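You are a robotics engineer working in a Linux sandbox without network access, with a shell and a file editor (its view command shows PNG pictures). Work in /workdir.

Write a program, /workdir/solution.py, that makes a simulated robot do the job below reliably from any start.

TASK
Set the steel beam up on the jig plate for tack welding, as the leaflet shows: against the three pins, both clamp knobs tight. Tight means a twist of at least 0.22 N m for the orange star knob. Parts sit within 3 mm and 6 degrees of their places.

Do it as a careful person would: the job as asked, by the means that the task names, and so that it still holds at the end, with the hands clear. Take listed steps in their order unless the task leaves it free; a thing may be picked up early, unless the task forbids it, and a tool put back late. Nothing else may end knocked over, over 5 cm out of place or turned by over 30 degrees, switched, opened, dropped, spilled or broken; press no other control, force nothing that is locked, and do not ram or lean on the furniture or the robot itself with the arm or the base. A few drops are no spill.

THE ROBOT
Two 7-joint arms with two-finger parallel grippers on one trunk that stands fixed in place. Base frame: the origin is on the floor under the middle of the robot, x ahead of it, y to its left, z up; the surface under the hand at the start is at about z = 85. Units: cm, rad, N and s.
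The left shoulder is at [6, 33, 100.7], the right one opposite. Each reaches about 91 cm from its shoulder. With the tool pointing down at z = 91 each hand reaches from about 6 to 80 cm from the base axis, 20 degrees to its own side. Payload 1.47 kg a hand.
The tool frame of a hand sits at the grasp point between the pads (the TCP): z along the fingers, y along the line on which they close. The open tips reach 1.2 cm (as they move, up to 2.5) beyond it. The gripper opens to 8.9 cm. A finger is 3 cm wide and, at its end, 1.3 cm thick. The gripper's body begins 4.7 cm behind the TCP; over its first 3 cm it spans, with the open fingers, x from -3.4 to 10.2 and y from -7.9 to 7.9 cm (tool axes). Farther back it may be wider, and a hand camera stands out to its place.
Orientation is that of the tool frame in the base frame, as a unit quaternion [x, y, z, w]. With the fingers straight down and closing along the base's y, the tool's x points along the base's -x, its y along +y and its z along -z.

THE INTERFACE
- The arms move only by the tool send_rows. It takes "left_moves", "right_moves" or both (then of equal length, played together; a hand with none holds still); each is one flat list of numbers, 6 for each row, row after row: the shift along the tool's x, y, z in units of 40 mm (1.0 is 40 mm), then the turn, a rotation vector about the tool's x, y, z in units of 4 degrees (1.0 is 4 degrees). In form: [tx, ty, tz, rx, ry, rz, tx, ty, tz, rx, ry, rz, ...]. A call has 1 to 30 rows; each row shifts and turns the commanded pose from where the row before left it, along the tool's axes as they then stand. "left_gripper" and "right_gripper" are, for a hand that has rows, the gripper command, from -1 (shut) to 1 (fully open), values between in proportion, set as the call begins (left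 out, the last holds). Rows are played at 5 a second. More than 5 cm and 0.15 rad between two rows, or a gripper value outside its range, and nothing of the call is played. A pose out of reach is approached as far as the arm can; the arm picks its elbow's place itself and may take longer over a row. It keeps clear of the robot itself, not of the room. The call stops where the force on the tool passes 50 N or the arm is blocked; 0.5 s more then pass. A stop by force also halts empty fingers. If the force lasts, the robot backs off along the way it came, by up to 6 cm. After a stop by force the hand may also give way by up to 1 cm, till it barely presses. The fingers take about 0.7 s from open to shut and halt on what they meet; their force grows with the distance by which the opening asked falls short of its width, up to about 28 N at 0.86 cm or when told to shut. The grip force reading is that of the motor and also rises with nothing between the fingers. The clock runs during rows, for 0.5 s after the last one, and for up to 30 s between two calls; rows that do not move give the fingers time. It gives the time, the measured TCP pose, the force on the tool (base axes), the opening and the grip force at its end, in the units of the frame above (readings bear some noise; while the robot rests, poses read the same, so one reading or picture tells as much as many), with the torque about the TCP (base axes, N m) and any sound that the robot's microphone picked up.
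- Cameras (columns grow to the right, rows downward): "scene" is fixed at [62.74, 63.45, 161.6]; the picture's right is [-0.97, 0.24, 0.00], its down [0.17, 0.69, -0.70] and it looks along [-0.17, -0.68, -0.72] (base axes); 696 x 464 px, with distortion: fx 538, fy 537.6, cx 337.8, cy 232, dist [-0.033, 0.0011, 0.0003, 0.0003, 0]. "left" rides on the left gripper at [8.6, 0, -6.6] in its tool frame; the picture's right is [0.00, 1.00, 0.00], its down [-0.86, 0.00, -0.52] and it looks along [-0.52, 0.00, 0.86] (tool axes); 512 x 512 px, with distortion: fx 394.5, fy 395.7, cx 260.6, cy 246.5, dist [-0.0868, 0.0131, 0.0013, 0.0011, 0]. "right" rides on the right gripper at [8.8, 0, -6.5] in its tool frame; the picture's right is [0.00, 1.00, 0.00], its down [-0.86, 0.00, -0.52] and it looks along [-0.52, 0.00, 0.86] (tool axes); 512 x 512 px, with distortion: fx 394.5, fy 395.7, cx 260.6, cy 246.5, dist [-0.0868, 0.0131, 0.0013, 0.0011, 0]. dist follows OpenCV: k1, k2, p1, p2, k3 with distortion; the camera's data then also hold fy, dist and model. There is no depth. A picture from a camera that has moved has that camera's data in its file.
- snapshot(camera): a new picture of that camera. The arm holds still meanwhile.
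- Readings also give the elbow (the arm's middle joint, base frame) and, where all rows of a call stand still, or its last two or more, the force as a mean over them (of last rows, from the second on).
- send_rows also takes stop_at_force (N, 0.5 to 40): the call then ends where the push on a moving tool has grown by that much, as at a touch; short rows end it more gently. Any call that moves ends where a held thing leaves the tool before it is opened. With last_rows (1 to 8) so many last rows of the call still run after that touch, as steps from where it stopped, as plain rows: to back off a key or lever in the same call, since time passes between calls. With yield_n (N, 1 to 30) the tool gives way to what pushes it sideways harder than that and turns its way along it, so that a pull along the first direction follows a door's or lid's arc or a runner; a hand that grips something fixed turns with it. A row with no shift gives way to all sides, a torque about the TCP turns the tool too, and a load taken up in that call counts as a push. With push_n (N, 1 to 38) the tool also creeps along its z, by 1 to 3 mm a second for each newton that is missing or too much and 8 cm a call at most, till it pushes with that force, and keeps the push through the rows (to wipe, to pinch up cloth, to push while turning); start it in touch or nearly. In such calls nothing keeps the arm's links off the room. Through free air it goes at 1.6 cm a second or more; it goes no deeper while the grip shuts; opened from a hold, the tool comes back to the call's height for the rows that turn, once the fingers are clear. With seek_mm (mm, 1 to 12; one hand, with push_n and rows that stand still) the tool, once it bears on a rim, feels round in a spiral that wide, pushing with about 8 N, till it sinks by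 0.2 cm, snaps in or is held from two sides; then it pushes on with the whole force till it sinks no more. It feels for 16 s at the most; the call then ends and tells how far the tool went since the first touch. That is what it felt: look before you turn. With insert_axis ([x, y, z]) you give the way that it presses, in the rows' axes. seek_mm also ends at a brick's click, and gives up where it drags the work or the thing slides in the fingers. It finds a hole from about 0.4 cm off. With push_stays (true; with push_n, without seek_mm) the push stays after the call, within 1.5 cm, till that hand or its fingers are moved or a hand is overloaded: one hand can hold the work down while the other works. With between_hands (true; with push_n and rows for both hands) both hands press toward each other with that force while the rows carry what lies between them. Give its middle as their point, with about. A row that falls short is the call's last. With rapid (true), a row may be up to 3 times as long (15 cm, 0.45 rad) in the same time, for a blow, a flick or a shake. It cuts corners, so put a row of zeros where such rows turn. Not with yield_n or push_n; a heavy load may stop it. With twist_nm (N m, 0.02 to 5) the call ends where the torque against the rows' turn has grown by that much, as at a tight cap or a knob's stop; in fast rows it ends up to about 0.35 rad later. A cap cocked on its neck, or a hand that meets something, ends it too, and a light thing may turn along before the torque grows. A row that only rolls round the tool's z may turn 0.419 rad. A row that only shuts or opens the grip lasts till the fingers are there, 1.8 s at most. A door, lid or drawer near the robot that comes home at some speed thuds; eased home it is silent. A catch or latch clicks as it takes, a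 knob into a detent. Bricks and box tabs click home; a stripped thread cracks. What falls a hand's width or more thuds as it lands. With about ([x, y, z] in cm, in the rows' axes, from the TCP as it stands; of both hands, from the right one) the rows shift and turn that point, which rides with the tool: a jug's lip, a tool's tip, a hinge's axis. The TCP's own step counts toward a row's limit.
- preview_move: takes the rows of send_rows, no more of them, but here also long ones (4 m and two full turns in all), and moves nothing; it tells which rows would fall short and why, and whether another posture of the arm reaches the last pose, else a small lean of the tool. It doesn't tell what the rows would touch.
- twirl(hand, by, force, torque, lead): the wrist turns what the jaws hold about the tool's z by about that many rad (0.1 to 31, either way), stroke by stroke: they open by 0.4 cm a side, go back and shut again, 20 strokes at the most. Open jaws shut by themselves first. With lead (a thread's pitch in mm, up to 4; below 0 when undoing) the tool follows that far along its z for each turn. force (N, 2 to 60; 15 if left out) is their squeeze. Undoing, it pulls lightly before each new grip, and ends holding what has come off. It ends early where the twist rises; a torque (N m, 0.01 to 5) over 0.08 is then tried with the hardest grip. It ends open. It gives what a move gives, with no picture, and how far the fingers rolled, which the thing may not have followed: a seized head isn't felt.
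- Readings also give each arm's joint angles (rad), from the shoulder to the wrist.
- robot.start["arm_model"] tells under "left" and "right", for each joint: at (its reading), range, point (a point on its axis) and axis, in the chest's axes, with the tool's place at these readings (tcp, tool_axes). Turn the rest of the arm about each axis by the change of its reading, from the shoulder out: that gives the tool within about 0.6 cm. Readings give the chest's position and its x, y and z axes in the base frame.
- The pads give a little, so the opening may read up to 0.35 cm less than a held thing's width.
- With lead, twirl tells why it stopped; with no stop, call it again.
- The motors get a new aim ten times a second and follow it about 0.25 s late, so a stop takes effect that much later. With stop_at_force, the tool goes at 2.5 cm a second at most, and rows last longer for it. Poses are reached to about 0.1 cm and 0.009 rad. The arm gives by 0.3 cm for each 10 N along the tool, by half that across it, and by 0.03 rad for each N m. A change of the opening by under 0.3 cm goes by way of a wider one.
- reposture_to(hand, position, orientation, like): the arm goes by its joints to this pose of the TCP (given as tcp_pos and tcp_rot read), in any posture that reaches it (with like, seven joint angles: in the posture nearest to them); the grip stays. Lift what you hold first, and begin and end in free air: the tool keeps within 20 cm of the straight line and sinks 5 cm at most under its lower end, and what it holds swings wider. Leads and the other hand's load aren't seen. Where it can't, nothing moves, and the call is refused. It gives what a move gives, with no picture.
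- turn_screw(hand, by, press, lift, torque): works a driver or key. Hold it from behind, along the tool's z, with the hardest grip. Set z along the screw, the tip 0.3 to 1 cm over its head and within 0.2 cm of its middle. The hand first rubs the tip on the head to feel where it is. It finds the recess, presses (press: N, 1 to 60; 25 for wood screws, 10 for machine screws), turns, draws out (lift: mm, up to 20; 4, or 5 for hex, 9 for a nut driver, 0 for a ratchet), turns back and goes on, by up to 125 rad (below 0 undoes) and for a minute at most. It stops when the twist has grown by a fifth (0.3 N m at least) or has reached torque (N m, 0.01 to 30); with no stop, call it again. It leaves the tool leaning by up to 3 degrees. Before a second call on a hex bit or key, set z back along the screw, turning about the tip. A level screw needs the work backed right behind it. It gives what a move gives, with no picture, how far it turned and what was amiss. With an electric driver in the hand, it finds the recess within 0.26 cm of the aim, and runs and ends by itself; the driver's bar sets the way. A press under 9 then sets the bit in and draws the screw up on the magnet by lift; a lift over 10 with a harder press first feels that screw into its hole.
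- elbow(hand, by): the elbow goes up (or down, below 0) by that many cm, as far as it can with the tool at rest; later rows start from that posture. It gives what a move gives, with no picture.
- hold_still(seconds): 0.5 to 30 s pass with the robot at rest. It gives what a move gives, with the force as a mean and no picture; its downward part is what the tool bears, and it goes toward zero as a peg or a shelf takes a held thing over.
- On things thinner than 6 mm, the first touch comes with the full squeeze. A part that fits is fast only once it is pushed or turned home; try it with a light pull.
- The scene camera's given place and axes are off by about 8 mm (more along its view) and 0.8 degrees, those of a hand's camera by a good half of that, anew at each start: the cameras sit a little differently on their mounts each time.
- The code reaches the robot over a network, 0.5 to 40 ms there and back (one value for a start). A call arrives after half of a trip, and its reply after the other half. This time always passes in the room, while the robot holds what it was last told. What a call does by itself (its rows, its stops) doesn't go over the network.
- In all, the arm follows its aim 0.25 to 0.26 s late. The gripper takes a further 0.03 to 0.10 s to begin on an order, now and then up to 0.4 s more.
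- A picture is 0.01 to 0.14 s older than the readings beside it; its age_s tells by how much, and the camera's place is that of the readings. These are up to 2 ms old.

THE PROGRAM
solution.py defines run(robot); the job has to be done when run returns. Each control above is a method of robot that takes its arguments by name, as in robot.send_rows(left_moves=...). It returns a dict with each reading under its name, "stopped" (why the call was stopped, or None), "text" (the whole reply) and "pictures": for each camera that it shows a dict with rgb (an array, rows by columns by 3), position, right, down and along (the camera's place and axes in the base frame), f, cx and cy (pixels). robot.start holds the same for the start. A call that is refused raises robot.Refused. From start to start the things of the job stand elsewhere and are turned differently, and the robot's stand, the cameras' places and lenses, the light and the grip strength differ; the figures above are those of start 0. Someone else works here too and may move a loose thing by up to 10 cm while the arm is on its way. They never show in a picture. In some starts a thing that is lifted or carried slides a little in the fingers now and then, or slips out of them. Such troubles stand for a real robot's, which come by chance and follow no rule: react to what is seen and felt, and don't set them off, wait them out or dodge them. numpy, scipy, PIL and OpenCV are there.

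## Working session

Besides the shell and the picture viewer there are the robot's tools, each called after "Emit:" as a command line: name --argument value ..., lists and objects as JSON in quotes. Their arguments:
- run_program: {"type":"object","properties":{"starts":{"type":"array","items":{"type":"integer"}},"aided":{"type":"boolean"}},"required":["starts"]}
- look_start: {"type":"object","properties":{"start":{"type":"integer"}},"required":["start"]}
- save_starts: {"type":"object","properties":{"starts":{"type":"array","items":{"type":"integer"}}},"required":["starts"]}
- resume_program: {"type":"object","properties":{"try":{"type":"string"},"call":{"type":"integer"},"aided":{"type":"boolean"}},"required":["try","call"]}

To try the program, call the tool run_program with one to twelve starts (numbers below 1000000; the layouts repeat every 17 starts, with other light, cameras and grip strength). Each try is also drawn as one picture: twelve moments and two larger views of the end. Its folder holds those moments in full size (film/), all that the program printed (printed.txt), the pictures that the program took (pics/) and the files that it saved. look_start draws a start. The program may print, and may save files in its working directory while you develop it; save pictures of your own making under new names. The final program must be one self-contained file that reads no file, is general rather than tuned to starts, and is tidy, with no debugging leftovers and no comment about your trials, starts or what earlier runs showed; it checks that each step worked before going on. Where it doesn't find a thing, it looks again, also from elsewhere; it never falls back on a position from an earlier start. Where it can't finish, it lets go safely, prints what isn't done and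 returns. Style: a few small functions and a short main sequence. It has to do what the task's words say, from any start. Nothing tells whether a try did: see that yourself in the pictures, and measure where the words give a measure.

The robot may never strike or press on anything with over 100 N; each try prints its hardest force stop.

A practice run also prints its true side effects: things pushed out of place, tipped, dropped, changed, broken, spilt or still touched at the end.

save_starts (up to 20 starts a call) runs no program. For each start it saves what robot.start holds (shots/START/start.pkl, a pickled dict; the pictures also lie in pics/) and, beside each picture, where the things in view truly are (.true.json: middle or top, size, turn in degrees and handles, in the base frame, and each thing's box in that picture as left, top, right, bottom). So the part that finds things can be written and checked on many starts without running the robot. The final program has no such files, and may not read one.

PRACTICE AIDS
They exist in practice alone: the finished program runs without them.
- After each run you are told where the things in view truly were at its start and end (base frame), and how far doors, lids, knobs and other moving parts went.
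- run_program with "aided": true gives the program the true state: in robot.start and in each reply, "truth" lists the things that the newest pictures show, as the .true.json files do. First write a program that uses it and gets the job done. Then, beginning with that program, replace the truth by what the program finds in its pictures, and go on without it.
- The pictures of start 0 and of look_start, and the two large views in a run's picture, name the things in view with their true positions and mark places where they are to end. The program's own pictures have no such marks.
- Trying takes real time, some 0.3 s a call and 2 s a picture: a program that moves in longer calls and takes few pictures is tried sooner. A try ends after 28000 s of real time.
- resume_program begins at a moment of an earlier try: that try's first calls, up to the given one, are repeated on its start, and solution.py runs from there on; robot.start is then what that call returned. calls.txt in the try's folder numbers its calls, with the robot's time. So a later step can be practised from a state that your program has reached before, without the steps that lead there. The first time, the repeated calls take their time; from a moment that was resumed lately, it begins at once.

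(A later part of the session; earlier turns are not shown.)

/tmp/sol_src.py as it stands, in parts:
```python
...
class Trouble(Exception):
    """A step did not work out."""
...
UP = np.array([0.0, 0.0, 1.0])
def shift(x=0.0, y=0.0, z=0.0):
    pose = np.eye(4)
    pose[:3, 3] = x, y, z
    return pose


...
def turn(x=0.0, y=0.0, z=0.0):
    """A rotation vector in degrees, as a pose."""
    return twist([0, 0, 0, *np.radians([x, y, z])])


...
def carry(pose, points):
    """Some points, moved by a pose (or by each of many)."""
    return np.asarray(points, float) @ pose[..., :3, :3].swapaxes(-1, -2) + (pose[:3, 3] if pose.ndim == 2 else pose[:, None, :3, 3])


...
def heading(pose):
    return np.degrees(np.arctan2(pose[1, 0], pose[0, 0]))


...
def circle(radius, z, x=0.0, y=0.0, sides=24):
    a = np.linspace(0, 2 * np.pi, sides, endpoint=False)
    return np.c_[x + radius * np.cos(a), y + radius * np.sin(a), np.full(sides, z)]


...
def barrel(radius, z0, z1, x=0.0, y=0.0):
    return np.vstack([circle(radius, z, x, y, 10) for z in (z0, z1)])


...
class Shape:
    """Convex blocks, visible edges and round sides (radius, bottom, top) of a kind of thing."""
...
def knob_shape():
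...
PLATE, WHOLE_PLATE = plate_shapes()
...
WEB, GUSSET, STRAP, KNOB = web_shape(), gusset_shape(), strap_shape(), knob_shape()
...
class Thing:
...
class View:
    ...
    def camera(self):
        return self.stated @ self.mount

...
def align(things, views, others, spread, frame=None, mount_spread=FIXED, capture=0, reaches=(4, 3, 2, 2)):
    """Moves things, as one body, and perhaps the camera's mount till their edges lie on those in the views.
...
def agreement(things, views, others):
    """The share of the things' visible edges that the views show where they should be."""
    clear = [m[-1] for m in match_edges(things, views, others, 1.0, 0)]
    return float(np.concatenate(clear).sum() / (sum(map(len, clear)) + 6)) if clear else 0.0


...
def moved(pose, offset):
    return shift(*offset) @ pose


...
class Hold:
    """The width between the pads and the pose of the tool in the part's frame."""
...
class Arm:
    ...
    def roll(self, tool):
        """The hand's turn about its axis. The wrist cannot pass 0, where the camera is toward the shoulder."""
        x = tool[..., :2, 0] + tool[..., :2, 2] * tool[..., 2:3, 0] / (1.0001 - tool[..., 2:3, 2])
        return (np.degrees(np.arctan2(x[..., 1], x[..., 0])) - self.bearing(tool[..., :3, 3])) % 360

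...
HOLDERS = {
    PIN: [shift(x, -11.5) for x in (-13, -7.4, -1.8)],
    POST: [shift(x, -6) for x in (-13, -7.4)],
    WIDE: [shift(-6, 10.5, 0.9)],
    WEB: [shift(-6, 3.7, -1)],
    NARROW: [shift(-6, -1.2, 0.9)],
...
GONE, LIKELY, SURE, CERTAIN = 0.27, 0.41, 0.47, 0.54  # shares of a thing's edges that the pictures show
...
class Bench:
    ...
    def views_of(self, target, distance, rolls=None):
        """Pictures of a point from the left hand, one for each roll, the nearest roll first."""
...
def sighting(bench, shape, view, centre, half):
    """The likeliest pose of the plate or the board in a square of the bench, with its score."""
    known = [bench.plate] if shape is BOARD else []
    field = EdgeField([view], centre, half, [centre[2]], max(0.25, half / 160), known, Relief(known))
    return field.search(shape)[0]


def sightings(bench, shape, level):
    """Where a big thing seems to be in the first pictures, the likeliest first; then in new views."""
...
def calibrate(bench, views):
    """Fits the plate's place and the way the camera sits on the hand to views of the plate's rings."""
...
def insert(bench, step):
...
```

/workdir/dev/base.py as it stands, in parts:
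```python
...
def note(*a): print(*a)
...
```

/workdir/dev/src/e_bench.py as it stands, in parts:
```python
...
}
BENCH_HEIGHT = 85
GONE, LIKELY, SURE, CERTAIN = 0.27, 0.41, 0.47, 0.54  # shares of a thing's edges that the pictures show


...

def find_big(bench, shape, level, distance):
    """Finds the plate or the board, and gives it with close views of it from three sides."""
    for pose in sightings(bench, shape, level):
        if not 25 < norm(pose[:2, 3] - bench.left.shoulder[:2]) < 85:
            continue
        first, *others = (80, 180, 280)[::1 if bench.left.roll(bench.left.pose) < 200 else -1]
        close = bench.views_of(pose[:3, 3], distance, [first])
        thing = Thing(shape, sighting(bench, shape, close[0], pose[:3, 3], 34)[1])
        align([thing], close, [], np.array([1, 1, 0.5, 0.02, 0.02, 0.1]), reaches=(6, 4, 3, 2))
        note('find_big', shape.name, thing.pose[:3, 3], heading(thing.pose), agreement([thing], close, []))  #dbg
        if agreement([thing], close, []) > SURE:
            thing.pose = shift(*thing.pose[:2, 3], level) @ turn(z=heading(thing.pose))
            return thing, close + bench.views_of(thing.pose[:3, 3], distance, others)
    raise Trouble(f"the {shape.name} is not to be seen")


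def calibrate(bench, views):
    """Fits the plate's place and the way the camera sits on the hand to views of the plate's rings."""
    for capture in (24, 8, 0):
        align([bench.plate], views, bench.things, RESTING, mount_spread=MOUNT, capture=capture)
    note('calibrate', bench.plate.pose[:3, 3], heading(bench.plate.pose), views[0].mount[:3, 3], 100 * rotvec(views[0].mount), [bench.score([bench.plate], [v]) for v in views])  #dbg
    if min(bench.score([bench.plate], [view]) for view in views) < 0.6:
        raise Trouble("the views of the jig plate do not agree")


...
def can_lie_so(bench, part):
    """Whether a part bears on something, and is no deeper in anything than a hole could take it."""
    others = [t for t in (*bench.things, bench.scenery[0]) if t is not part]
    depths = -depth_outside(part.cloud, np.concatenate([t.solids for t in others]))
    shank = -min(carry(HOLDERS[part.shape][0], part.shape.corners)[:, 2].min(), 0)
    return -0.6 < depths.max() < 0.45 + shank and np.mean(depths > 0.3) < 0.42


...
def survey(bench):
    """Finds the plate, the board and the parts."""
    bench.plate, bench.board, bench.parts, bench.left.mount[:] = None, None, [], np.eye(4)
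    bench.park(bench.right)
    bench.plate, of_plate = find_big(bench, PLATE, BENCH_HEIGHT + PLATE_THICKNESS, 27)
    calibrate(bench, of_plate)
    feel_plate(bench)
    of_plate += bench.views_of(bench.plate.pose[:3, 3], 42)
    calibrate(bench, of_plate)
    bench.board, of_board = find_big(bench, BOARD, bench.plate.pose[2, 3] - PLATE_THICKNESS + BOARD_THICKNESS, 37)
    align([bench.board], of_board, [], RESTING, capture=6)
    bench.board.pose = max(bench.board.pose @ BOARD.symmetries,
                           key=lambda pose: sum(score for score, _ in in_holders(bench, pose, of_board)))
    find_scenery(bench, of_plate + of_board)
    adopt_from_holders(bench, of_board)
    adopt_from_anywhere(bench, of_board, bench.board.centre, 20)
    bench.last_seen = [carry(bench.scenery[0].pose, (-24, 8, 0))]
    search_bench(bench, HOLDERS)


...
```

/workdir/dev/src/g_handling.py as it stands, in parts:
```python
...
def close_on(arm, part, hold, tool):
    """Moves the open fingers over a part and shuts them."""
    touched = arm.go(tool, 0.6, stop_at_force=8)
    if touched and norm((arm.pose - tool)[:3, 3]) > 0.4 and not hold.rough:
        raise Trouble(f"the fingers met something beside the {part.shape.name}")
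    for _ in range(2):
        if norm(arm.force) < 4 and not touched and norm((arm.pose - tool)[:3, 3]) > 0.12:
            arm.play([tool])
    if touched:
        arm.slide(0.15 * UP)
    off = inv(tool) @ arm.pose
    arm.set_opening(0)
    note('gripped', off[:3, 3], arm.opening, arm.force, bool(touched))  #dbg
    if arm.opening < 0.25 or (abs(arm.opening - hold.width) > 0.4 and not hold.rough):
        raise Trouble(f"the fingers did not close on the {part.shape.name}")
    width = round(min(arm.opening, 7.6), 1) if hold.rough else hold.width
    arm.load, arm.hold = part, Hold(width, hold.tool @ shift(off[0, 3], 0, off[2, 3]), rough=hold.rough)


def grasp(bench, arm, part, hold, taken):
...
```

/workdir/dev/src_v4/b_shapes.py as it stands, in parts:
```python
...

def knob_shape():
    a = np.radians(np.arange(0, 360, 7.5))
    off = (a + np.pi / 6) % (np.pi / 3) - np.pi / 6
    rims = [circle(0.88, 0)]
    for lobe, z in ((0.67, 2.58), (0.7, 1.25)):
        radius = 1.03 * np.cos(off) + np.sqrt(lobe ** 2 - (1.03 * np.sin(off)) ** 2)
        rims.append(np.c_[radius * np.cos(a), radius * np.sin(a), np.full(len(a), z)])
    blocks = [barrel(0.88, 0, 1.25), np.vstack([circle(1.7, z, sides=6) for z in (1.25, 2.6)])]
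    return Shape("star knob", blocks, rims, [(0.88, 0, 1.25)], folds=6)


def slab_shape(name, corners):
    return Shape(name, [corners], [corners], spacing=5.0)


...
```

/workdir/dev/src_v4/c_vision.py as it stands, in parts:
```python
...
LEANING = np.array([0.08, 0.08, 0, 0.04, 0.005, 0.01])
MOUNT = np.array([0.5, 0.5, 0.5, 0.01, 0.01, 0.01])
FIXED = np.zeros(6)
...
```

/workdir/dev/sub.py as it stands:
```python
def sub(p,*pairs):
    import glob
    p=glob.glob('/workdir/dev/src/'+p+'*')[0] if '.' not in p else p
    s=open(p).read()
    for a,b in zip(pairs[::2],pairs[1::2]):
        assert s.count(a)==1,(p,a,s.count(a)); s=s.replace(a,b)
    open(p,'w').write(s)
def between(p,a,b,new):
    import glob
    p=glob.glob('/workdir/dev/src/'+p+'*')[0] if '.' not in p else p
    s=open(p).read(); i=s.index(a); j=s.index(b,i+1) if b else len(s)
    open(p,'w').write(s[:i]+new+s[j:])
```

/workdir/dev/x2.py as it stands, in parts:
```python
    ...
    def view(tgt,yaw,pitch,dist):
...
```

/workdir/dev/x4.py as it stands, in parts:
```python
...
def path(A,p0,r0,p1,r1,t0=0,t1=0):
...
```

```bash
cd /workdir/dev; cp -r src src_v5; ls -la /tmp/fits*; pgrep -af t35; for f in t30 t31 t32 t35 t36 t37 t40; do echo "--- $f"; cat $f.py; done; cat base.py
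```

```text
-rw-r--r-- 1 agent agent 14452078 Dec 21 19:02 /tmp/fits0.pkl
-rw-r--r-- 1 agent agent 14483645 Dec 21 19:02 /tmp/fits1.pkl
--- t30
from base import *
run='021_start34'
SH={s.name:s for s in (PLATE,BOARD,*HOLDERS)}
for call,rq in ((165,[44.95,-10.5,108.04,45.85,-13.42,141.57]),(201,[39.39,-10.32,105.24,45.2,-34.31,171.82])):
    d=pickle.load(open(rundir(run)+f'/o{call}.pkl','rb'))
    b=fake(run); th=[Thing(SH[n],p) for n,p,_ in d['things']]
    b.plate,b.board,b.parts=th[0],th[1],th[2:]
    v=View(picture(run,call),d['mount'],d['tool'],1.85)
    web=[t for t in b.parts if t.shape is WEB][0]
    r=b.right; r.pose=r.join(np.array(rq)); r.opening=5.45; r.load=web; r.hold=Hold(5.45,inv(web.pose)@r.pose)
    t=time.time(); print(check_load(b,r,v), time.time()-t)
    cv2.imwrite(f'/workdir/pics/h{call}.png',draw(v,[web],1,[r.hand]))
cv2.imwrite('/workdir/pics/a.png',np.hstack([cv2.imread(f'/workdir/pics/h{c}.png') for c in (165,201)]))
--- t31
from base import *
run='022_start62'
b=fake(run); m=np.eye(4)
p=picture(run,3); print({k:v for k,v in p.items() if k!='rgb'})
vs=[rview(run,c,m) for c in (3,9,11,13,17)]
for v in vs[:2]:
  for dz in (-3,-2,-1,0,1,2,3):
    t0=time.time(); s,pose=sighting(b,PLATE,v,np.array([63.6,14.2,86.9+dz]),34)
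    t=Thing(PLATE,pose); align([t],[v],[],np.array([1,1,.5,.02,.02,.1]),reaches=(6,4,3,2)); print(dz,round(s,2),t.pose[:3,3],heading(t.pose),agreement([t],[v],[]),time.time()-t0)
--- t32
from base import *
run=sys.argv[1]
SH={s.name:s for s in (PLATE,BOARD,*HOLDERS)}
log=open(rundir(run)+'/log.txt').read().split('\n')
snaps=[int(l.split()[0][1:]) for l in log if ' snapshot ' in l]
ages={int(l.split()[0][1:]):float(l.split()[-1]) for l in log if ' snapshot ' in l}
d=pickle.load(open(sorted(glob.glob(rundir(run)+'/o*.pkl'))[0],'rb'))
m=d['mount'].copy(); plate=Thing(PLATE,d['things'][0][1])
last=int(sys.argv[2])
vs={c:rview(run,c,m) for c in snaps if c<last}
vs={c:v for c,v in vs.items() if len(v.trace(plate,[])[0])>0.55*len(PLATE.points)}
def rep(): print('mount',m[:3,3],100*rotvec(m),'plate',plate.pose[:3,3],round(heading(plate.pose),2),'near y',round(carry(m,[0,3.3,10.5])[0],3), 'near', carry(m,[0,3.3,10.5])-[0,3.3,10.5])
def per():
  for c,v in vs.items():
    t=Thing(PLATE,plate.pose.copy()); align([t],[v],[],np.array([1,1,1,0,0,.2]),capture=6)
    print(c,ages[c],'cam',v.camera[:3,3],'off tool',(inv(v.tool)[:3,:3]@(t.pose-plate.pose)[:3,3]),'rot %.2f'%heading(inv(plate.pose)@t.pose),'%.2f'%agreement([t],[v],[]))
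rep(); per()
for _ in range(3): align([plate],list(vs.values()),[],RESTING,mount_spread=MOUNT)
rep(); per()
--- t35
# collects candidate fits for true and perturbed assumptions
from base import *
SH={s.name:s for s in (PLATE,BOARD,*HOLDERS)}
L=pickle.load(open('loads.pkl','rb')); part_n=int(sys.argv[1])
IN_HAND=np.array([0.3,0.1,0.3,0.005,0.05,0.02])
res=[]
for k,o in enumerate(L):
    if k%2!=part_n: continue
    rng=np.random.default_rng(k)
    th=[Thing(SH[n],p) for n,p,_ in o['things']]; part=th[o['i']]; others=[t for t in th if t is not part]
    v=View(o['pic'],o['mount'],o['tool'],o['w']); pads=o['tool']@shift(z=1.5)
    known=np.zeros(v.size[::-1],np.uint8)
    for t in others+[Thing(WHOLE_PLATE,th[0].pose),Thing(WHOLE_BOARD,th[1].pose)]:
        px=v.trace(t,others)[1]
        for p in px: cv2.circle(known,np.rint(p).astype(int).tolist(),4,1,-1)
    def fit(pose,cap):
        s=Thing(part.shape,pose); align([s],[v],[],IN_HAND,frame=pads,capture=cap)
        m=match_edges([s],[v],[],1.0,0)
        if not m: return None
        _,_,pts,found,n,clear=m[0]; ij=np.rint(found).astype(int).clip(0,511)
        return dict(pose=s.pose,px=found,n=n,clear=clear,bg=known[ij[:,1],ij[:,0]])
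    true=part.pose; cases=[]
    for trial in range(3):
        pose=true
        if trial==1: a=rng.uniform(0,6.28); pose=pads@shift(.35*np.cos(a),0,-abs(.35*np.sin(a)))@turn(y=rng.uniform(-3,3))@inv(pads)@true
        if trial==2: pose=pads@shift(rng.uniform(-.5,.5),0,-rng.uniform(0,.8))@turn(y=rng.choice([-1,1])*rng.uniform(6,35 if part.shape.radius<8 else 15))@inv(pads)@true
        p=Thing(part.shape,pose)
        cases.append(dict(assumed=pose,near=[fit(pose,0),fit(pose,6),fit(pose,12)],far=[fit(q,0) for q in slides(v,p,pads,[])]))
    res.append(dict(k=k,name=part.shape.name,run=o['run'],call=o['call'],true=true,tool=o['tool'],cases=cases,note=o['note']))
pickle.dump(res,open(f'/tmp/fits{part_n}.pkl','wb'))
--- t36
from base import *
SH={s.name:s for s in (PLATE,BOARD,*HOLDERS)}
R=sum((pickle.load(open(f'/tmp/fits{i}.pkl','rb')) for i in (0,1)),[])
real={('021_start34',213),('021_start45',65),('022_start57',90),('022_start57',254),('022_start61',172),('022_start57',92)}
def ratio(f,**k): return f['clear'].sum()/(len(f['clear'])+6)
def ev(f,base=.35,side=.3,bg=1,cell=6):
    _,inv_,cnt=np.unique((f['px']//cell),axis=0,return_inverse=True,return_counts=True)
    w=(side+(1-side)*f['n'][:,1]**2)/cnt[inv_.ravel()]
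    return (w*(1-bg*f['bg'])*(f['clear']-base)).sum()
def err(sh,a,b): return norm(carry(a,sh.corners)-carry(b,sh.corners),axis=1).max()
def choose_old(c):
    n=c['near'][1]; best=(ratio(n),n) if n else (0,None)
    if best[0]<.55: best=max([best]+[(ratio(f)-.1,f) for f in c['far'] if f],key=lambda x:x[0])
    return best[1]['pose'] if best[0]>=.35 else c['assumed']
def make(hand=4,least=3,skip=9,nears=(0,1),h2=0,**k):
    def choose(c):
        fits=[(ev(c['near'][i],**k)-h2*i,c['near'][i]) for i in nears if c['near'][i]]
        if not fits or ratio(max(fits,key=lambda x:x[0])[1])<skip: fits+=[(ev(f,**k)-hand,f) for f in c['far'] if f]
        s,f=max(fits,key=lambda x:x[0],default=(-9,None)); return f['pose'] if s>least else c['assumed']
    return choose
def test(name,choose,verbose=False):
    bad=[collections.Counter() for _ in range(3)]; worse=[0,0,0]
    for r in R:
        if (r['run'],r['call']) in real: continue
        sh=SH[r['name']]
        for i,c in enumerate(r['cases']):
            p=choose(c); e=err(sh,p,r['true'])
            if e>(0.6 if sh.radius<8 else .9):
                bad[i][r['name'][-4:]]+=1
                if verbose and i==0: print(r['run'],r['call'],r['name'],round(e,2),r['note'])
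            worse[i]+= int(e>err(sh,c["assumed"],r["true"])+.6)
    print(name,[sum(b.values()) for b in bad],worse,dict(bad[0]),dict(bad[2]))
if __name__=='__main__':
    test('old',choose_old,True)
    for k in (dict(),dict(bg=0),dict(side=1),dict(side=0),dict(base=.2),dict(base=.5),dict(hand=2),dict(hand=1),dict(least=0),dict(least=1),dict(cell=1),dict(nears=(0,1,2)),dict(nears=(0,)),dict(skip=.6),dict(h2=1)):
        test(str(k),make(**k))
--- t37
from t36 import *
for side,hand,base,nears,skip in itertools.product((.3,.6,1),(2,3,4),(.35,.45),((0,2),(0,1,2)),(.65,)):
    k=dict(bg=0,side=side,hand=hand,base=base,nears=nears,skip=skip,least=0)
    test(f'{side} {hand} {base} {nears}',make(**k))
--- t40
from base import *
SH={s.name:s for s in (PLATE,BOARD,*HOLDERS)}
K=[]
for run,c,kind,pose,vs,oth in pickle.load(open('/tmp/knobs.pkl','rb')):
    views=[]
    for d in vs:
        v=View.__new__(View); v.__dict__=d; v.slopes=[x.astype(np.float32) for x in v.slopes]; v.edges=v.edges.astype(np.float32); views.append(v)
    K.append((run,c,kind,pose,views,[Thing(SH[n],p) for n,p in oth]))
def model(rims):
    a = np.radians(np.arange(0, 360, 7.5)); loops=[circle(0.88,0)]
    for (mean,c1,c2,z) in rims:
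        r=mean+c1*np.cos(6*a)+c2*np.cos(12*a); loops.append(np.c_[r*np.cos(a),r*np.sin(a),np.full(len(a),z)])
    return Shape('k',KNOB.blocks,loops,[(0.88,0,1.25)],folds=6)
def run(shape,refit=True,sel=K):
    s=collections.defaultdict(list)
    for i,(r,c,kind,pose,views,oth) in enumerate(sel):
        k=Thing(shape,pose)
        if refit: align([k],views,oth,RESTING*.3,reaches=(3,2,2))
        s[kind].append(agreement([k],views,oth))
    return s
def summ(s): return {k:np.percentile(v,[0,10,50,90]) for k,v in s.items()}
if __name__=='__main__':
    a=np.radians(np.arange(0,360,7.5)); off=(a+np.pi/6)%(np.pi/3)-np.pi/6; x=[]
    for lobe,z in((.67,2.58),(.7,1.25)):
        r=1.03*np.cos(off)+np.sqrt(lobe**2-(1.03*np.sin(off))**2); x.append([r.mean(),2*(r*np.cos(6*a)).mean(),2*(r*np.cos(12*a)).mean(),z])
    x=np.array(x); print(x); t=time.time(); print(summ(run(KNOB)),time.time()-t)
    f=lambda x:np.mean([np.mean(v) for v in run(model(x),sel=K[::2]).values()])
    best=f(x)
    for step in (.04,.02,.01):
        for i in np.ndindex(x.shape):
            for s in (1,-1):
                ok=False
                while True:
                    y=x.copy(); y[i]+=s*step*(2 if i[1]==3 else 1 if i[1]==0 else .5); v=f(y)
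                    if v<=best+1e-3: break
                    x,best,ok=y,v,True
                if ok: break
        print(step,best,x.round(3).tolist(),flush=True)
    print(summ(run(model(x))))
import pickle,json,time,sys,glob,os
_here=os.path.dirname(os.path.abspath(__file__))
_src='\n'.join(open(f).read() for f in sorted(glob.glob(_here+'/src/*.py')))
open('/tmp/sol_src.py','w').write(_src)
exec(compile(_src,'/tmp/sol_src.py','exec'))
def note(*a): print(*a)
def show(*a): pass
np.set_printoptions(precision=2,suppress=True,linewidth=200)
def truth(s): return json.load(open(f'{_here}/../shots/{s}/pics/000_scene.true.json'))['things']
def draw(view,things,scale=2,others=None):
    im=cv2.resize(np.clip(view.colour[...,::-1],0,255).astype(np.uint8),None,fx=scale,fy=scale,interpolation=cv2.INTER_CUBIC)
    for t in things:
        _,px,_=view.trace(t,things if others is None else others)
        for p in px: cv2.circle(im,tuple(np.rint(((p+.5)*scale-.5)*16).astype(int)),14,(0,0,255),-1,cv2.LINE_AA,4)
    return im
def rundir(n): return sorted(glob.glob(f'{_here}/../runs/{n.rstrip("/")}*'))[0]
def picture(run,call,cam='left'):
    snaps=[int(l.split()[0]) for l in open(rundir(run)+'/calls.txt') if 'snapshot' in l]
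    files=sorted((x[:-5] for x in glob.glob(rundir(run)+'/pics/*.json') if '/000_' not in x and 'true' not in x),key=lambda x:int(os.path.basename(x).split('_')[0]))
    f=files[snaps.index(call)-len(snaps)] if call else f'{rundir(run)}/pics/000_{cam}'; d=json.load(open(f+'.json')); d['rgb']=cv2.imread(f+'.png')[...,::-1].copy(); return d
def start_of(run): return pickle.load(open(f'{_here}/../shots/{int(rundir(run).split("start")[-1])%17}/start.pkl','rb'))
def rview(run,call,mount,opening=8.9,cam='left'):
    d=start_of(run); T=shift(*d[cam+'_tcp_pos']); T[:3,:3]=Rotation.from_quat(d[cam+'_tcp_rot']).as_matrix()
    rel=inv(View(d['pictures'][cam]).stated)@T; p=picture(run,call,cam)
    return View(p,mount,View(p).stated@rel,opening)
def fake(run):
    class R: start=start_of(run)
    return Bench(R)
def ideal(s):
    d=pickle.load(open(f'{_here}/../shots/{s}/start.pkl','rb'))
    class R: start=d
    b=Bench(R); t=truth(s); g=lambda n:[x for x in t if n in x['name']]
    b.plate=Thing(PLATE,shift(*g('jig plate')[0]['centre'][:2],86.9)@turn(z=g('jig plate')[0]['yaw']))
    B=shift(*g('board')[0]['centre'][:2],87)@turn(z=-135); b.board=Thing(BOARD,B)
    top = Thing(slab_shape("bench", grid((-70, 70), (-20, 60), (-6, -2))), B)
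    leaflet = Thing(slab_shape("leaflet", np.vstack([rectangle((-50, 50), (17.4 + 0.4 * z, 37), z - 2) for z in (0, 28)])), B)
    b.scenery=[top,leaflet]
    b.parts=[Thing(sh,B@h) for sh,hs in HOLDERS.items() for h in hs if sh not in (POST,KNOB)]
    b.parts+=[Thing(POST,shift(*x['centre'][:2],x['foot_top_z'][0]+1.4)) for x in g('post')]+[Thing(KNOB,shift(*x['centre'][:2],87)@turn(z=x['yaw'])) for x in g('knob')]
    return b
```

```bash
cd /workdir/dev; cat > /tmp/ed1.py <<'EOF'
import sys; sys.path.insert(0,'/workdir/dev')
from sub import *
between('e_','def find_big(','def calibrate(','''def level_out(thing, view, level):
    """Puts a thing at its known height; for the plate, the camera's mount takes up the difference along its view."""
    if thing.shape is PLATE:
        off = (level - thing.pose[2, 3]) / view.camera[2, 2]
        thing.pose, view.mount[:] = moved(thing.pose, off * view.camera[:3, 2]), view.mount @ shift(z=off)
    thing.pose = shift(*thing.pose[:2, 3], level) @ turn(z=heading(thing.pose))


def find_big(bench, shape, level, distance):
    """Finds the plate or the board, and gives it with close views of it from three sides."""
    for pose in sightings(bench, shape, level):
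        if not 25 < norm(pose[:2, 3] - bench.left.shoulder[:2]) < 85:
            continue
        first, *others = ROUND[::1 if bench.left.roll(bench.left.pose) < 200 else -1]
        close = bench.views_of(pose[:3, 3], distance, [first])
        found = [sighting(bench, shape, close[0], pose[:3, 3] + height * UP, 34)
                 for height in ((0, -1.3, 1.3, -2.6, 2.6) if shape is PLATE else (0,))]
        thing = Thing(shape, max(found, key=lambda f: f[0])[1])
        align([thing], close, [], np.array([1, 1, 0.5, 0.02, 0.02, 0.1]), reaches=(6, 4, 3, 2))
        note('find_big', shape.name, thing.pose[:3, 3], heading(thing.pose), agreement([thing], close, []), [f[0] for f in found])  #dbg
        if agreement([thing], close, []) > SURE:
            level_out(thing, close[0], level)
            return thing, close + bench.views_of(thing.pose[:3, 3], distance, others)
    raise Trouble(f"the {shape.name} is not to be seen")


''')
sub('e_','BENCH_HEIGHT = 85\n','BENCH_HEIGHT = 85\nROUND = (80, 180, 280)  # the hand\'s rolls for views from three sides\n',
'''    of_plate += bench.views_of(bench.plate.pose[:3, 3], 42)
''','''    for distance in (18, 48):
        of_plate += bench.views_of(bench.plate.pose[:3, 3], distance, ROUND)
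''',
'''    shank = -min(carry(HOLDERS[part.shape][0], part.shape.corners)[:, 2].min(), 0)
''','''    shank = max(-carry(HOLDERS[part.shape][0], part.shape.corners)[:, 2].min(), 1.25 if part.shape is KNOB else 0.6)
''')
sub('c_','MOUNT = np.array([0.5, 0.5, 0.5,','MOUNT = np.array([0.5, 0.5, 1.5,')
sub('g_','''    arm.load, arm.hold = part, Hold(width, hold.tool @ shift(off[0, 3], 0, off[2, 3]), rough=hold.rough)
''','''    arm.load, arm.hold = part, Hold(width, hold.tool @ shift(off[0, 3], 0, off[2, 3]), rough=hold.rough)
    part.pose = arm.pose @ inv(arm.hold.tool)
''')
between('b_','def knob_shape','def slab_shape','''def knob_shape():
    a = np.radians(np.arange(0, 360, 7.5))
    lobes = 0.157 * np.cos(6 * a) - 0.05 * np.cos(12 * a)
    rims = [circle(0.88, 0)] + [np.c_[r * np.cos(a), r * np.sin(a), np.full(len(a), z)]
                                for r, z in ((1.533 + lobes, 2.58), (1.567 + lobes, 1.29))]
    blocks = [barrel(0.88, 0, 1.25), np.vstack([circle(1.7, z, sides=6) for z in (1.25, 2.6)])]
    return Shape("star knob", blocks, rims, [(0.88, 0, 1.25)], folds=6)


''')
EOF
python /tmp/ed1.py; pgrep -af t35; ls -la /tmp/fits*; ./lg 022_start53 | head -150
```

```text
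-rw-r--r-- 1 agent agent 14452078 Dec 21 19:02 /tmp/fits0.pkl
-rw-r--r-- 1 agent agent 14483645 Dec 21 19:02 /tmp/fits1.pkl
find_big jig plate [77.55 21.32 86.98] -134.77 0.96
calibrate [77.74 21.2  86.9 ] -135.02 [ 0.   -0.17  0.03] [-0.25 -0.82  0.06] (0.97 0.96 0.98)
feel 86.89 [ 0.2 -0.6  1.4] [ 74.24  24.79  89.34   0.41   0.08 275.55]
calibrate [77.74 21.2  86.89] -134.95 [-0.02 -0.15  0.03] [-0.15 -0.73 -0.04] (0.97 0.96 0.98 0.97)
find_big parts board [54.85 -1.8  87.1 ] 45.03 0.92
line -19.90 43.59 -19.70
line 17.60 71.95 17.10
candidates star knob ((0.74 [44.47  4.06 88.34]) (0.74 [44.46  4.05 88.33]))
examine star knob [44.53  4.11 88.24] tilt 3.34 (0.69 0.63 0.63) True
pull ((-5 -2.50) [-3.83  3.21  0.  ]) expect [74.96 24.17 86.89] -123.94
pulled [ 4.7 -0.3 -0.2] [-4.52  2.42  1.43] [ 75.02  28.87  92.2   -3.94 -11.45 230.1 ]
relocate jig plate [77.77 21.39 86.89] -134.22 0.09
relocate jig plate [75.6  23.4  86.89] -127.72 0.97
jig () ()
verify locating pin 0 0.00
verify locating pin 0 0.00
verify locating pin 0 0.00
verify heel post 1 0.85
verify heel post 1 0.71
verify wide flange 1 0.72
verify web 1 0.74
verify narrow flange 1 0.68
verify gusset 0 0.00
verify gusset 0 0.00
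verify clamp strap 0 0.00
verify clamp strap 0 0.00
verify star knob 0 0.00
verify star knob 0 0.00
pull ((-5 -2.50) [-2.5   4.33  0.  ]) expect [73.83 27.64 86.89] -120.12
pulled [-0.2 -1.2  0.1] [-2.32  1.77  0.44] [ 74.29  30.78  91.18  -2.99  -4.26 208.84]
relocate jig plate [75.68 23.56 86.89] -127.96 0.13
relocate jig plate [74.97 24.44 86.89] -124.84 0.97
jig () ()
verify locating pin 1 0.74
verify locating pin 1 0.74
verify locating pin 0 0.00
verify heel post 1 0.84
verify heel post 1 0.78
verify wide flange 1 0.73
verify web 1 0.74
verify narrow flange 1 0.70
verify gusset 0 0.00
verify gusset 0 0.00
verify clamp strap 0 0.00
verify clamp strap 0 0.00
verify star knob 0 0.00
verify star knob 0 0.00
pull ((-5 -2.50) [-1.5  2.6  0. ]) expect [73.9  26.99 86.89] -120.45
pulled [ 0.3 -1.9  0.3] [-1.21  0.63  0.1 ] [ 74.43  30.59  90.96  -1.76  -1.97 209.66]
relocate jig plate [74.95 24.44 86.89] -124.85 0.98
jig () ()
verify locating pin 1 0.75
verify locating pin 1 0.70
verify locating pin 0 0.00
verify heel post 1 0.86
verify heel post 1 0.78
verify wide flange 1 0.74
verify web 1 0.76
verify narrow flange 1 0.68
verify gusset 0 0.00
verify gusset 0 0.00
verify clamp strap 0 0.00
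verify clamp strap 0 0.00
verify star knob 0 0.00
verify star knob 0 0.00
pull ((-5 -2.50) [-1.5  2.6  0. ]) expect [73.88 27.   86.89] -120.47
pulled [ 4.9 -0.9 -1.6] [-1.39  0.92  0.25] [ 74.42  30.97  90.97  -1.81  -2.22 209.71]
relocate jig plate [74.99 24.44 86.89] -124.84 0.98
jig () ()
verify locating pin 1 0.81
verify locating pin 1 0.78
verify locating pin 0 0.00
verify heel post 1 0.86
verify heel post 1 0.78
verify wide flange 1 0.78
verify web 1 0.74
verify narrow flange 1 0.69
verify gusset 0 0.00
verify gusset 0 0.00
verify clamp strap 0 0.00
verify clamp strap 0 0.00
verify star knob 0 0.00
verify star knob 0 0.00
pull ((-5 -2.50) [-1.5  2.6  0. ]) expect [73.91 27.   86.89] -120.46
pulled [-0.3  1.   0.1] [-1.38  1.1   0.24] [ 74.4   31.01  91.16  -1.95  -2.61 209.67]
relocate jig plate [74.98 24.44 86.89] -124.87 0.98
jig () ()
verify locating pin 1 0.77
verify locating pin 1 0.77
verify locating pin 0 0.00
verify heel post 1 0.89
verify heel post 1 0.76
verify wide flange 1 0.82
verify web 1 0.76
verify narrow flange 1 0.68
verify gusset 0 0.00
verify gusset 0 0.00
verify clamp strap 0 0.00
verify clamp strap 0 0.00
verify star knob 0 0.00
verify star knob 0 0.00
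pull ((-5 -2.50) [-1.5  2.6  0. ]) expect [73.9  26.99 86.89] -120.48
pulled [ 1.6 -1.3 -2.9] [-1.29  0.7   0.12] [ 74.43  30.73  91.04  -2.23  -1.96 209.32]
relocate jig plate [74.98 24.44 86.89] -124.86 0.97
jig () ()
verify locating pin 1 0.81
verify locating pin 1 0.78
verify locating pin 0 0.00
verify heel post 1 0.86
verify heel post 1 0.76
verify wide flange 1 0.80
verify web 1 0.75
verify narrow flange 1 0.69
verify gusset 0 0.00
verify gusset 0 0.00
verify clamp strap 0 0.00
verify clamp strap 0 0.00
verify star knob 0 0.00
verify star knob 0 0.00
pull ((-5 -2.50) [-1.5  2.6  0. ]) expect [73.9  26.99 86.89] -120.48
pulled [ 1.4 -1.8 -1.2] [-1.4   0.75  0.3 ] [ 74.33  30.69  91.02  -1.88  -2.46 209.  ]
relocate jig plate [74.96 24.41 86.89] -124.88 0.95
jig () ()
verify locating pin 1 0.81
verify locating pin 1 0.76
verify locating pin 0 0.00
verify heel post 1 0.84
verify heel post 1 0.77
verify wide flange 1 0.73
verify web 1 0.75
verify narrow flange 1 0.68
verify gusset 0 0.00
verify gusset 0 0.00
verify clamp strap 0 0.00
verify clamp strap 0 0.00
verify star knob 0 0.00
verify star knob 0 0.00
=== step 0 locating pin call 95 t 280.00 cpu 90.79
plan locating pin left 2.47 width 2.46 final [ 55.8   16.16  90.45 -20.    -0.02 108.74] NoneType
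take locating pin [ 0.03 -0.05  0.  ] 0.88
gripped [ 0.07  0.01 -0.03] 2.48 [0.7 0.5 1.1] False
load [-0.01  0.    0.08] [-0.01  2.47  0.  ] px 1.94 0.65 0.72
lined up [-0.07 -0.05  0.1 ] [-0.31 -0.04  0.26] False
lower [0.07 0.04 0.04] [ 1.3 -0.1  4.4] False
confirm locating pin [-0.05  0.08  0.06] [ 0.23 -0.08 -0.  ] 0.88
=== step 1 locating pin call 111 t 306.20 cpu 93.77
plan locating pin left 1.43 width 2.46 final [ 51.5   11.79  90.37  -6.99 -12.13 175.05] NoneType
take locating pin [ 0.09 -0.02  0.  ] 0.88
gripped [ 0.02 -0.    0.01] 2.51 [ 0.2 -0.1  0.4] False
load [ 0.06  0.01 -0.02] [-0.01 -0.71 -0.  ] px 1.03 0.56 0.78
```

```bash
cd /workdir/dev; ./lg 022_start53 '^pull ' '=== step 0' 330 | grep -v '^verify\|^jig\|^travel\|^follow' | head -70; for r in ../runs/022*; do echo $r; grep '^pull' $r/log.txt | cut -c1-110; done
```

```text
pull ((-5 -2.50) [-3.83  3.21  0.  ]) expect [74.96 24.17 86.89] -123.94
#26 t98.4 n14 {'g': -0.46} p[79.03, 26.56, 94.72] F[-0.5, -0.3, 0.7] T[-0.01, 0.02, -0.02] w2.36 e113 
#27 t100.7 n8 {'stop_at_force': 8} p[79.54, 26.45, 90.77] F[0.1, 1.1, -0.9] T[-0.03, 0.0, 0.01] w2.36 e112 
#28 t104.3 n13 {} p[75.65, 28.12, 91.89] F[24.9, -21.4, 3.9] T[-0.3, -0.33, -0.36] w2.94 e119 
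#29 t106.4 n5 {} p[75.02, 28.87, 92.2] F[4.7, -0.3, -0.2] T[0.0, -0.08, -0.01] w2.52 e120 stops so far: 1 | stopped in row 5 (left hand): the arm was blocked (hand on something outside); the commanded pose is now the measured one
pulled [ 4.7 -0.3 -0.2] [-4.52  2.42  1.43] [ 75.02  28.87  92.2   -3.94 -11.45 230.1 ]
#30 t107.3 n2 {} p[75.42, 28.59, 92.05] F[0.7, 0.0, 0.6] T[0.02, 0.06, -0.02] w2.44 e119 stops so far: 1
#31 t108.7 n4 {} p[75.51, 28.71, 97.15] F[-0.4, -0.3, 0.2] T[0.0, 0.0, 0.03] w2.44 e120 stops so far: 1
#32 t111.2 n5 {'g': 1.0} p[76.84, 26.14, 103.35] F[-0.4, -0.6, 0.9] T[0.02, 0.0, 0.03] w8.87 e117 stops so far: 1
#34 t116.8 n22 {'g': 1.0} p[75.36, 16.67, 103.52] F[-0.4, -0.1, -0.1] T[0.0, -0.02, 0.03] w8.87 e117 stops so far: 1
relocate jig plate [77.77 21.39 86.89] -134.22 0.09
relocate jig plate [75.6  23.4  86.89] -127.72 0.97
pull ((-5 -2.50) [-2.5   4.33  0.  ]) expect [73.83 27.64 86.89] -120.12
#36 t127.8 n18 {'g': -0.46} p[76.68, 28.84, 95.09] F[-0.5, 0.1, -0.3] T[-0.03, 0.02, -0.02] w2.37 e113 stops so far: 1
#37 t130.2 n9 {'stop_at_force': 8} p[76.61, 29.01, 90.74] F[0.2, -0.4, -0.6] T[-0.02, 0.04, 0.0] w2.37 e113 stops so far: 1
#38 t133.9 n13 {} p[74.43, 30.69, 91.16] F[23.2, -32.6, -0.3] T[-0.18, -0.15, -0.22] w3.06 e118 stops so far: 1
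#39 t135.1 n8 {} p[74.29, 30.78, 91.18] F[-0.2, -1.2, 0.1] T[0.12, -0.01, 0.01] w4.71 e118 stops so far: 2, the hardest at 53 N | stopped in row 4 (left hand): the force on the tool passed its limit at 53 N (the readings are from after the stop); the commanded pose is now the measured one
pulled [-0.2 -1.2  0.1] [-2.32  1.77  0.44] [ 74.29  30.78  91.18  -2.99  -4.26 208.84]
#40 t136.0 n2 {} p[74.82, 30.28, 91.16] F[0.3, 0.6, -0.1] T[0.01, 0.0, 0.01] w3.24 e117 stops so far: 2, the hardest at 53 N
#41 t137.4 n4 {} p[74.63, 30.19, 96.15] F[0.3, 0.7, 0.1] T[0.02, 0.0, 0.01] w3.24 e117 stops so far: 2, the hardest at 53 N
#42 t140.6 n8 {'g': 1.0} p[75.59, 28.33, 103.4] F[-0.3, 0.3, 0.6] T[0.02, 0.0, 0.02] w8.83 e117 stops so far: 2, the hardest at 53 N
#44 t146.4 n22 {'g': 1.0} p[74.31, 18.63, 103.66] F[0.7, -0.6, -0.5] T[-0.03, -0.01, 0.03] w8.83 e116 stops so far: 2, the hardest at 53 N
relocate jig plate [75.68 23.56 86.89] -127.96 0.13
relocate jig plate [74.97 24.44 86.89] -124.84 0.97
pull ((-5 -2.50) [-1.5  2.6  0. ]) expect [73.9  26.99 86.89] -120.45
#46 t157.5 n18 {'g': -0.46} p[75.76, 30.19, 95.05] F[0.4, 0.1, 0.4] T[0.0, 0.0, 0.01] w2.43 e113 stops so far: 2, the hardest at 53 N
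#47 t160.0 n9 {'stop_at_force': 8} p[75.64, 29.96, 90.86] F[-0.1, -0.5, 0.1] T[0.0, 0.02, 0.0] w2.43 e114 stops so far: 2, the hardest at 53 N
#48 t162.9 n9 {} p[74.53, 30.64, 90.96] F[31.3, -27.8, -5.3] T[-0.11, -0.09, -0.05] w3.05 e116 stops so far: 2, the hardest at 53 N
#49 t164.1 n7 {} p[74.43, 30.59, 90.96] F[0.3, -1.9, 0.3] T[0.1, 0.09, 0.02] w3.01 e117 stops so far: 3, the hardest at 54 N | stopped in row 4 (left hand): the force on the tool passed its limit at 54 N (the readings are from after the stop); the commanded pose is now the measured one
pulled [ 0.3 -1.9  0.3] [-1.21  0.63  0.1 ] [ 74.43  30.59  90.96  -1.76  -1.97 209.66]
#50 t165.1 n2 {} p[74.72, 30.02, 91.01] F[-0.1, -0.1, -0.7] T[0.0, -0.04, -0.01] w2.97 e116 stops so far: 3, the hardest at 54 N
#51 t166.4 n4 {} p[74.77, 29.97, 96.06] F[-0.1, 0.5, 0.2] T[-0.01, 0.05, -0.02] w2.97 e116 stops so far: 3, the hardest at 54 N
#52 t169.6 n8 {'g': 1.0} p[75.12, 29.39, 103.51] F[-0.3, -0.4, 1.1] T[0.01, -0.01, -0.02] w8.89 e117 stops so far: 3, the hardest at 54 N
#54 t175.3 n22 {'g': 1.0} p[74.14, 19.68, 103.51] F[-0.9, -0.3, -0.8] T[-0.02, -0.01, -0.01] w8.89 e117 stops so far: 3, the hardest at 54 N
relocate jig plate [74.95 24.44 86.89] -124.85 0.98
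pull ((-5 -2.50) [-1.5  2.6  0. ]) expect [73.88 27.   86.89] -120.47
#56 t186.3 n18 {'g': -0.46} p[75.62, 29.93, 95.01] F[0.1, 0.4, -0.2] T[0.04, -0.02, 0.02] w2.36 e114 stops so far: 3, the hardest at 54 N
#57 t188.8 n9 {'stop_at_force': 8} p[75.81, 30.05, 90.72] F[0.2, 1.1, 0.0] T[0.02, -0.01, -0.02] w2.36 e113 stops so far: 3, the hardest at 54 N
#58 t191.6 n9 {} p[74.48, 30.7, 90.9] F[27.5, -27.8, -5.7] T[-0.09, -0.05, -0.15] w3.09 e116 stops so far: 3, the hardest at 54 N
#59 t192.7 n6 {} p[74.42, 30.97, 90.97] F[4.9, -0.9, -1.6] T[-0.26, -0.16, 0.03] w3.68 e117 stops so far: 4, the hardest at 54 N | stopped in row 3 (left hand): the force on the tool passed its limit at 53 N (the readings are from after the stop); the commanded pose is now the measured one
pulled [ 4.9 -0.9 -1.6] [-1.39  0.92  0.25] [ 74.42  30.97  90.97  -1.81  -2.22 209.71]
#60 t193.7 n2 {} p[74.69, 30.25, 90.91] F[-0.6, -0.1, -0.6] T[-0.02, 0.03, 0.01] w3.25 e116 stops so far: 4, the hardest at 54 N
#61 t195.0 n4 {} p[74.79, 30.04, 95.85] F[0.2, 1.0, -0.5] T[0.01, 0.0, 0.01] w3.25 e116 stops so far: 4, the hardest at 54 N
#62 t198.1 n8 {'g': 1.0} p[75.17, 29.39, 103.76] F[-0.4, -0.9, 0.8] T[0.0, -0.02, 0.01] w8.87 e116 stops so far: 4, the hardest at 54 N
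#64 t203.6 n22 {'g': 1.0} p[73.9, 19.74, 103.57] F[0.8, 0.4, -0.3] T[-0.01, -0.02, 0.01] w8.87 e118 stops so far: 4, the hardest at 54 N
relocate jig plate [74.99 24.44 86.89] -124.84 0.98
pull ((-5 -2.50) [-1.5  2.6  0. ]) expect [73.91 27.   86.89] -120.46
#66 t212.9 n18 {'g': -0.46} p[75.74, 29.92, 94.81] F[-0.1, -0.1, 1.1] T[0.01, 0.04, 0.01] w2.36 e113 stops so far: 4, the hardest at 54 N
#67 t215.2 n8 {'stop_at_force': 8} p[75.78, 29.91, 90.92] F[0.4, 0.2, 0.8] T[0.02, 0.01, 0.0] w2.36 e113 stops so far: 4, the hardest at 54 N
#68 t217.6 n9 {} p[74.69, 30.76, 90.9] F[30.1, -27.4, -4.7] T[-0.02, -0.06, -0.02] w3.07 e116 stops so far: 4, the hardest at 54 N
#69 t218.7 n6 {} p[74.4, 31.01, 91.16] F[-0.3, 1.0, 0.1] T[-0.07, 0.02, 0.0] w4.28 e117 stops so far: 5, the hardest at 54 N | stopped in row 4 (left hand): the force on the tool passed its limit at 54 N (the readings are from after the stop); the commanded pose is now the measured one
pulled [-0.3  1.   0.1] [-1.38  1.1   0.24] [ 74.4   31.01  91.16  -1.95  -2.61 209.67]
#70 t219.7 n2 {} p[74.8, 30.18, 91.13] F[0.2, -0.2, 0.0] T[-0.02, 0.01, -0.01] w3.20 e116 stops so far: 5, the hardest at 54 N
#71 t221.1 n4 {} p[74.77, 30.16, 95.97] F[-0.1, 0.4, -0.5] T[0.0, 0.01, 0.0] w3.20 e116 stops so far: 5, the hardest at 54 N
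#72 t224.2 n8 {'g': 1.0} p[75.32, 29.35, 103.59] F[0.3, 0.2, 0.3] T[-0.01, -0.01, 0.02] w8.88 e116 stops so far: 5, the hardest at 54 N
#74 t229.8 n22 {'g': 1.0} p[74.04, 19.86, 103.6] F[-0.2, -0.2, -0.1] T[0.04, 0.0, 0.01] w8.88 e117 stops so far: 5, the hardest at 54 N
relocate jig plate [74.98 24.44 86.89] -124.87 0.98
pull ((-5 -2.50) [-1.5  2.6  0. ]) expect [73.9  26.99 86.89] -120.48
#76 t237.8 n18 {'g': -0.46} p[75.66, 29.76, 94.95] F[0.7, 0.3, 0.4] T[0.01, 0.0, 0.02] w2.38 e113 stops so far: 5, the hardest at 54 N
#77 t240.2 n8 {'stop_at_force': 8} p[75.72, 30.03, 90.92] F[0.4, -0.2, 0.0] T[0.02, 0.0, -0.02] w2.38 e114 stops so far: 5, the hardest at 54 N
#78 t243.2 n9 {} p[74.55, 30.7, 91.03] F[25.8, -28.2, -2.4] T[-0.13, -0.15, -0.12] w3.06 e116 stops so far: 5, the hardest at 54 N
#79 t244.5 n7 {} p[74.43, 30.73, 91.04] F[1.6, -1.3, -2.9] T[0.0, 0.06, -0.02] w3.22 e116 stops so far: 6, the hardest at 54 N | stopped in row 4 (left hand): the force on the tool passed its limit at 54 N (the readings are from after the stop); the commanded pose is now the measured one
pulled [ 1.6 -1.3 -2.9] [-1.29  0.7   0.12] [ 74.43  30.73  91.04  -2.23  -1.96 209.32]
#80 t245.6 n2 {} p[74.79, 30.15, 90.97] F[-1.1, -0.7, -0.6] T[0.0, 0.0, 0.0] w3.21 e116 stops so far: 6, the hardest at 54 N
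#81 t246.9 n4 {} p[74.83, 30.24, 96.04] F[-0.5, -0.8, -0.3] T[0.0, 0.0, 0.03] w3.25 e116 stops so far: 6, the hardest at 54 N
#82 t250.0 n8 {'g': 1.0} p[75.2, 29.22, 103.6] F[0.2, 0.0, 0.5] T[0.0, 0.0, 0.01] w8.88 e116 stops so far: 6, the hardest at 54 N
#84 t255.5 n22 {'g': 1.0} p[74.03, 19.77, 103.78] F[0.0, -0.4, 0.5] T[0.0, 0.0, 0.01] w8.88 e117 stops so far: 6, the hardest at 54 N
relocate jig plate [74.98 24.44 86.89] -124.86 0.97
pull ((-5 -2.50) [-1.5  2.6  0. ]) expect [73.9  26.99 86.89] -120.48
#86 t261.9 n18 {'g': -0.46} p[75.65, 29.97, 94.72] F[0.1, -0.2, 0.2] T[-0.01, 0.02, 0.0] w2.37 e113 stops so far: 6, the hardest at 54 N
../runs/022_start51
../runs/022_start52
../runs/022_start53
pull ((-5 -2.50) [-3.83  3.21  0.  ]) expect [74.96 24.17 86.89] -123.94
pulled [ 4.7 -0.3 -0.2] [-4.52  2.42  1.43] [ 75.02  28.87  92.2   -3.94 -11.45 230.1 ]
pull ((-5 -2.50) [-2.5   4.33  0.  ]) expect [73.83 27.64 86.89] -120.12
pulled [-0.2 -1.2  0.1] [-2.32  1.77  0.44] [ 74.29  30.78  91.18  -2.99  -4.26 208.84]
pull ((-5 -2.50) [-1.5  2.6  0. ]) expect [73.9  26.99 86.89] -120.45
pulled [ 0.3 -1.9  0.3] [-1.21  0.63  0.1 ] [ 74.43  30.59  90.96  -1.76  -1.97 209.66]
pull ((-5 -2.50) [-1.5  2.6  0. ]) expect [73.88 27.   86.89] -120.47
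pulled [ 4.9 -0.9 -1.6] [-1.39  0.92  0.25] [ 74.42  30.97  90.97  -1.81  -2.22 209.71]
pull ((-5 -2.50) [-1.5  2.6  0. ]) expect [73.91 27.   86.89] -120.46
pulled [-0.3  1.   0.1] [-1.38  1.1   0.24] [ 74.4   31.01  91.16  -1.95  -2.61 209.67]
pull ((-5 -2.50) [-1.5  2.6  0. ]) expect [73.9  26.99 86.89] -120.48
pulled [ 1.6 -1.3 -2.9] [-1.29  0.7   0.12] [ 74.43  30.73  91.04  -2.23  -1.96 209.32]
pull ((-5 -2.50) [-1.5  2.6  0. ]) expect [73.9  26.99 86.89] -120.48
pulled [ 1.4 -1.8 -1.2] [-1.4   0.75  0.3 ] [ 74.33  30.69  91.02  -1.88  -2.46 209.  ]
../runs/022_start54
pull ((5 -2.50) [-1.5  2.6  0. ]) expect [72.71 23.31 86.9 ] -120.31
pulled [  8.  -34.8   1.5] [-2.21  3.33  0.34] [ 67.13  20.84  91.18  -1.95  -0.24 218.9 ]
../runs/022_start57
pull ((-5 -2.50) [-3.83  3.21  0.  ]) expect [71.05 17.11 86.9 ] 48.08
pulled [ 21.9 -33.4   5.9] [-4.71  3.95  1.36] [ 68.62  12.47  92.3   -3.7   -6.57 246.65]
pull ((5 -2.50) [-3.  0.  0.]) expect [67.72 16.21 86.9 ] 52.93
pulled [35.5  7.1  3.2] [-4.17  0.3   1.16] [ 71.42  19.12  92.04  -0.12  -6.32 102.78]
../runs/022_start58
pull ((5 -2.50) [-3.83  3.21  0.  ]) expect [68.83 36.16 86.9 ] 49.45
pulled [ 0.9 -0.9 -0.9] [-4.73  3.74  0.08] [ 72.85  38.85  90.86   0.32  -4.78 224.85]
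pull ((5 -2.50) [-2.3   1.93  0.  ]) expect [69.36 35.95 86.9 ] 47.36
pulled [ 20.5 -27.2   3.4] [-3.33  2.94  0.77] [ 73.54  38.84  91.61  -1.67  -4.48 222.14]
../runs/022_start61
pull ((-5 -2.50) [-2.3   1.93  0.  ]) expect [72.62 19.4  86.91] -128.80
pulled [ 20.  -31.1   2.3] [-3.26  1.87  0.44] [ 72.79  24.6   91.41  -2.28  -4.24 234.23]
../runs/022_start62
../runs/022_start63
pull ((-5 -2.50) [-0.87 -4.92  0.  ]) expect [67.05 22.29 86.89] 157.29
pulled [2.1 4.6 0.2] [-0.38 -1.51  0.14] [ 73.13  26.09  91.19   2.48  -0.73 178.54]
pull ((-5 -2.50) [-1.5 -2.6  0. ]) expect [66.42 23.54 86.89] 162.04
pulled [ 4.4  3.5 -1. ] [-1.88 -2.01  0.45] [ 71.62  25.05  91.32   2.35  -1.03 160.2 ]
pull ((5 -2.50) [1.5 2.6 0. ]) expect [68.36 26.4  86.89] 158.00
pull ((5 -2.50) [1.5 2.6 0. ]) expect [68.34 26.44 86.89] 157.97
pull ((5 -2.50) [1.5 2.6 0. ]) expect [68.35 26.43 86.89] 157.97
pull ((5 -2.50) [1.5 2.6 0. ]) expect [68.35 26.43 86.89] 157.98
pull ((5 -2.50) [1.5 2.6 0. ]) expect [68.35 26.44 86.89] 157.98
../runs/022_start64
../runs/022_start65
pull ((-5 -2.50) [-1.5  2.6  0. ]) expect [73.28 27.25 86.91] -129.66
pulled [ 3.2 -2.2  0.4] [-2.    3.    0.57] [ 73.96  33.15  91.6   -2.86  -2.33 206.47]
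../runs/022_start66
```

```bash
cd /workdir/dev; ls ../runs/022_start53 | head -20; ls ../runs/022_start53/film; cat sheet.py; python sheet.py 022_start53 0,0,512,512 43 45 53 55
```

```text
calls.txt
film
film.png
log.txt
o025.jpg
o025.pkl
o097.jpg
o097.pkl
o102.jpg
o102.pkl
o111.jpg
o111.pkl
o113.jpg
o113.pkl
o119.jpg
o119.pkl
o125.jpg
o125.pkl
o127.jpg
o127.pkl
00_0s.png
01_30s.png
02_89s.png
03_146s.png
04_186s.png
05_238s.png
06_303s.png
07_383s.png
08_474s.png
09_657s.png
10_811s.png
11_1061s.png
import sys,cv2,glob,numpy as np
run=glob.glob('/workdir/runs/'+sys.argv[1]+'*')[0]; box=[int(x) for x in sys.argv[2].split(',')]; ims=[]
for c in sys.argv[3:]:
    im=cv2.imread(f'{run}/o{int(c):03d}.jpg')[box[1]:box[3],box[0]:box[2]]; im=(255*(im/255.)**.7).astype(np.uint8); cv2.putText(im,c,(5,20),0,.7,(0,255,0),2); ims.append(im)
n=max(1,min(len(ims),2000//ims[0].shape[1]))
while len(ims)%n: ims.append(ims[0]*0)
cv2.imwrite('/workdir/pics/a.png',np.vstack([np.hstack(ims[i:i+n]) for i in range(0,len(ims),n)]))[ WARN:0@0.021] global loadsave.cpp:275 findDecoder imread_('/workdir/runs/022_start53/o043.jpg'): can't open/read file: check file path/integrity
Traceback (most recent call last):
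  File "/workdir/dev/sheet.py", line 4, in <module>
    im=cv2.imread(f'{run}/o{int(c):03d}.jpg')[box[1]:box[3],box[0]:box[2]]; im=(255*(im/255.)**.7).astype(np.uint8); cv2.putText(im,c,(5,20),0,.7,(0,255,0),2); ims.append(im)
       ~~~~~~~~~~~~~~~~~~~~~~~~~~~~~~~~~~~~~~^^^^^^^^^^^^^^^^^^^^^^^^^^^^^
TypeError: 'NoneType' object is not subscriptable
```

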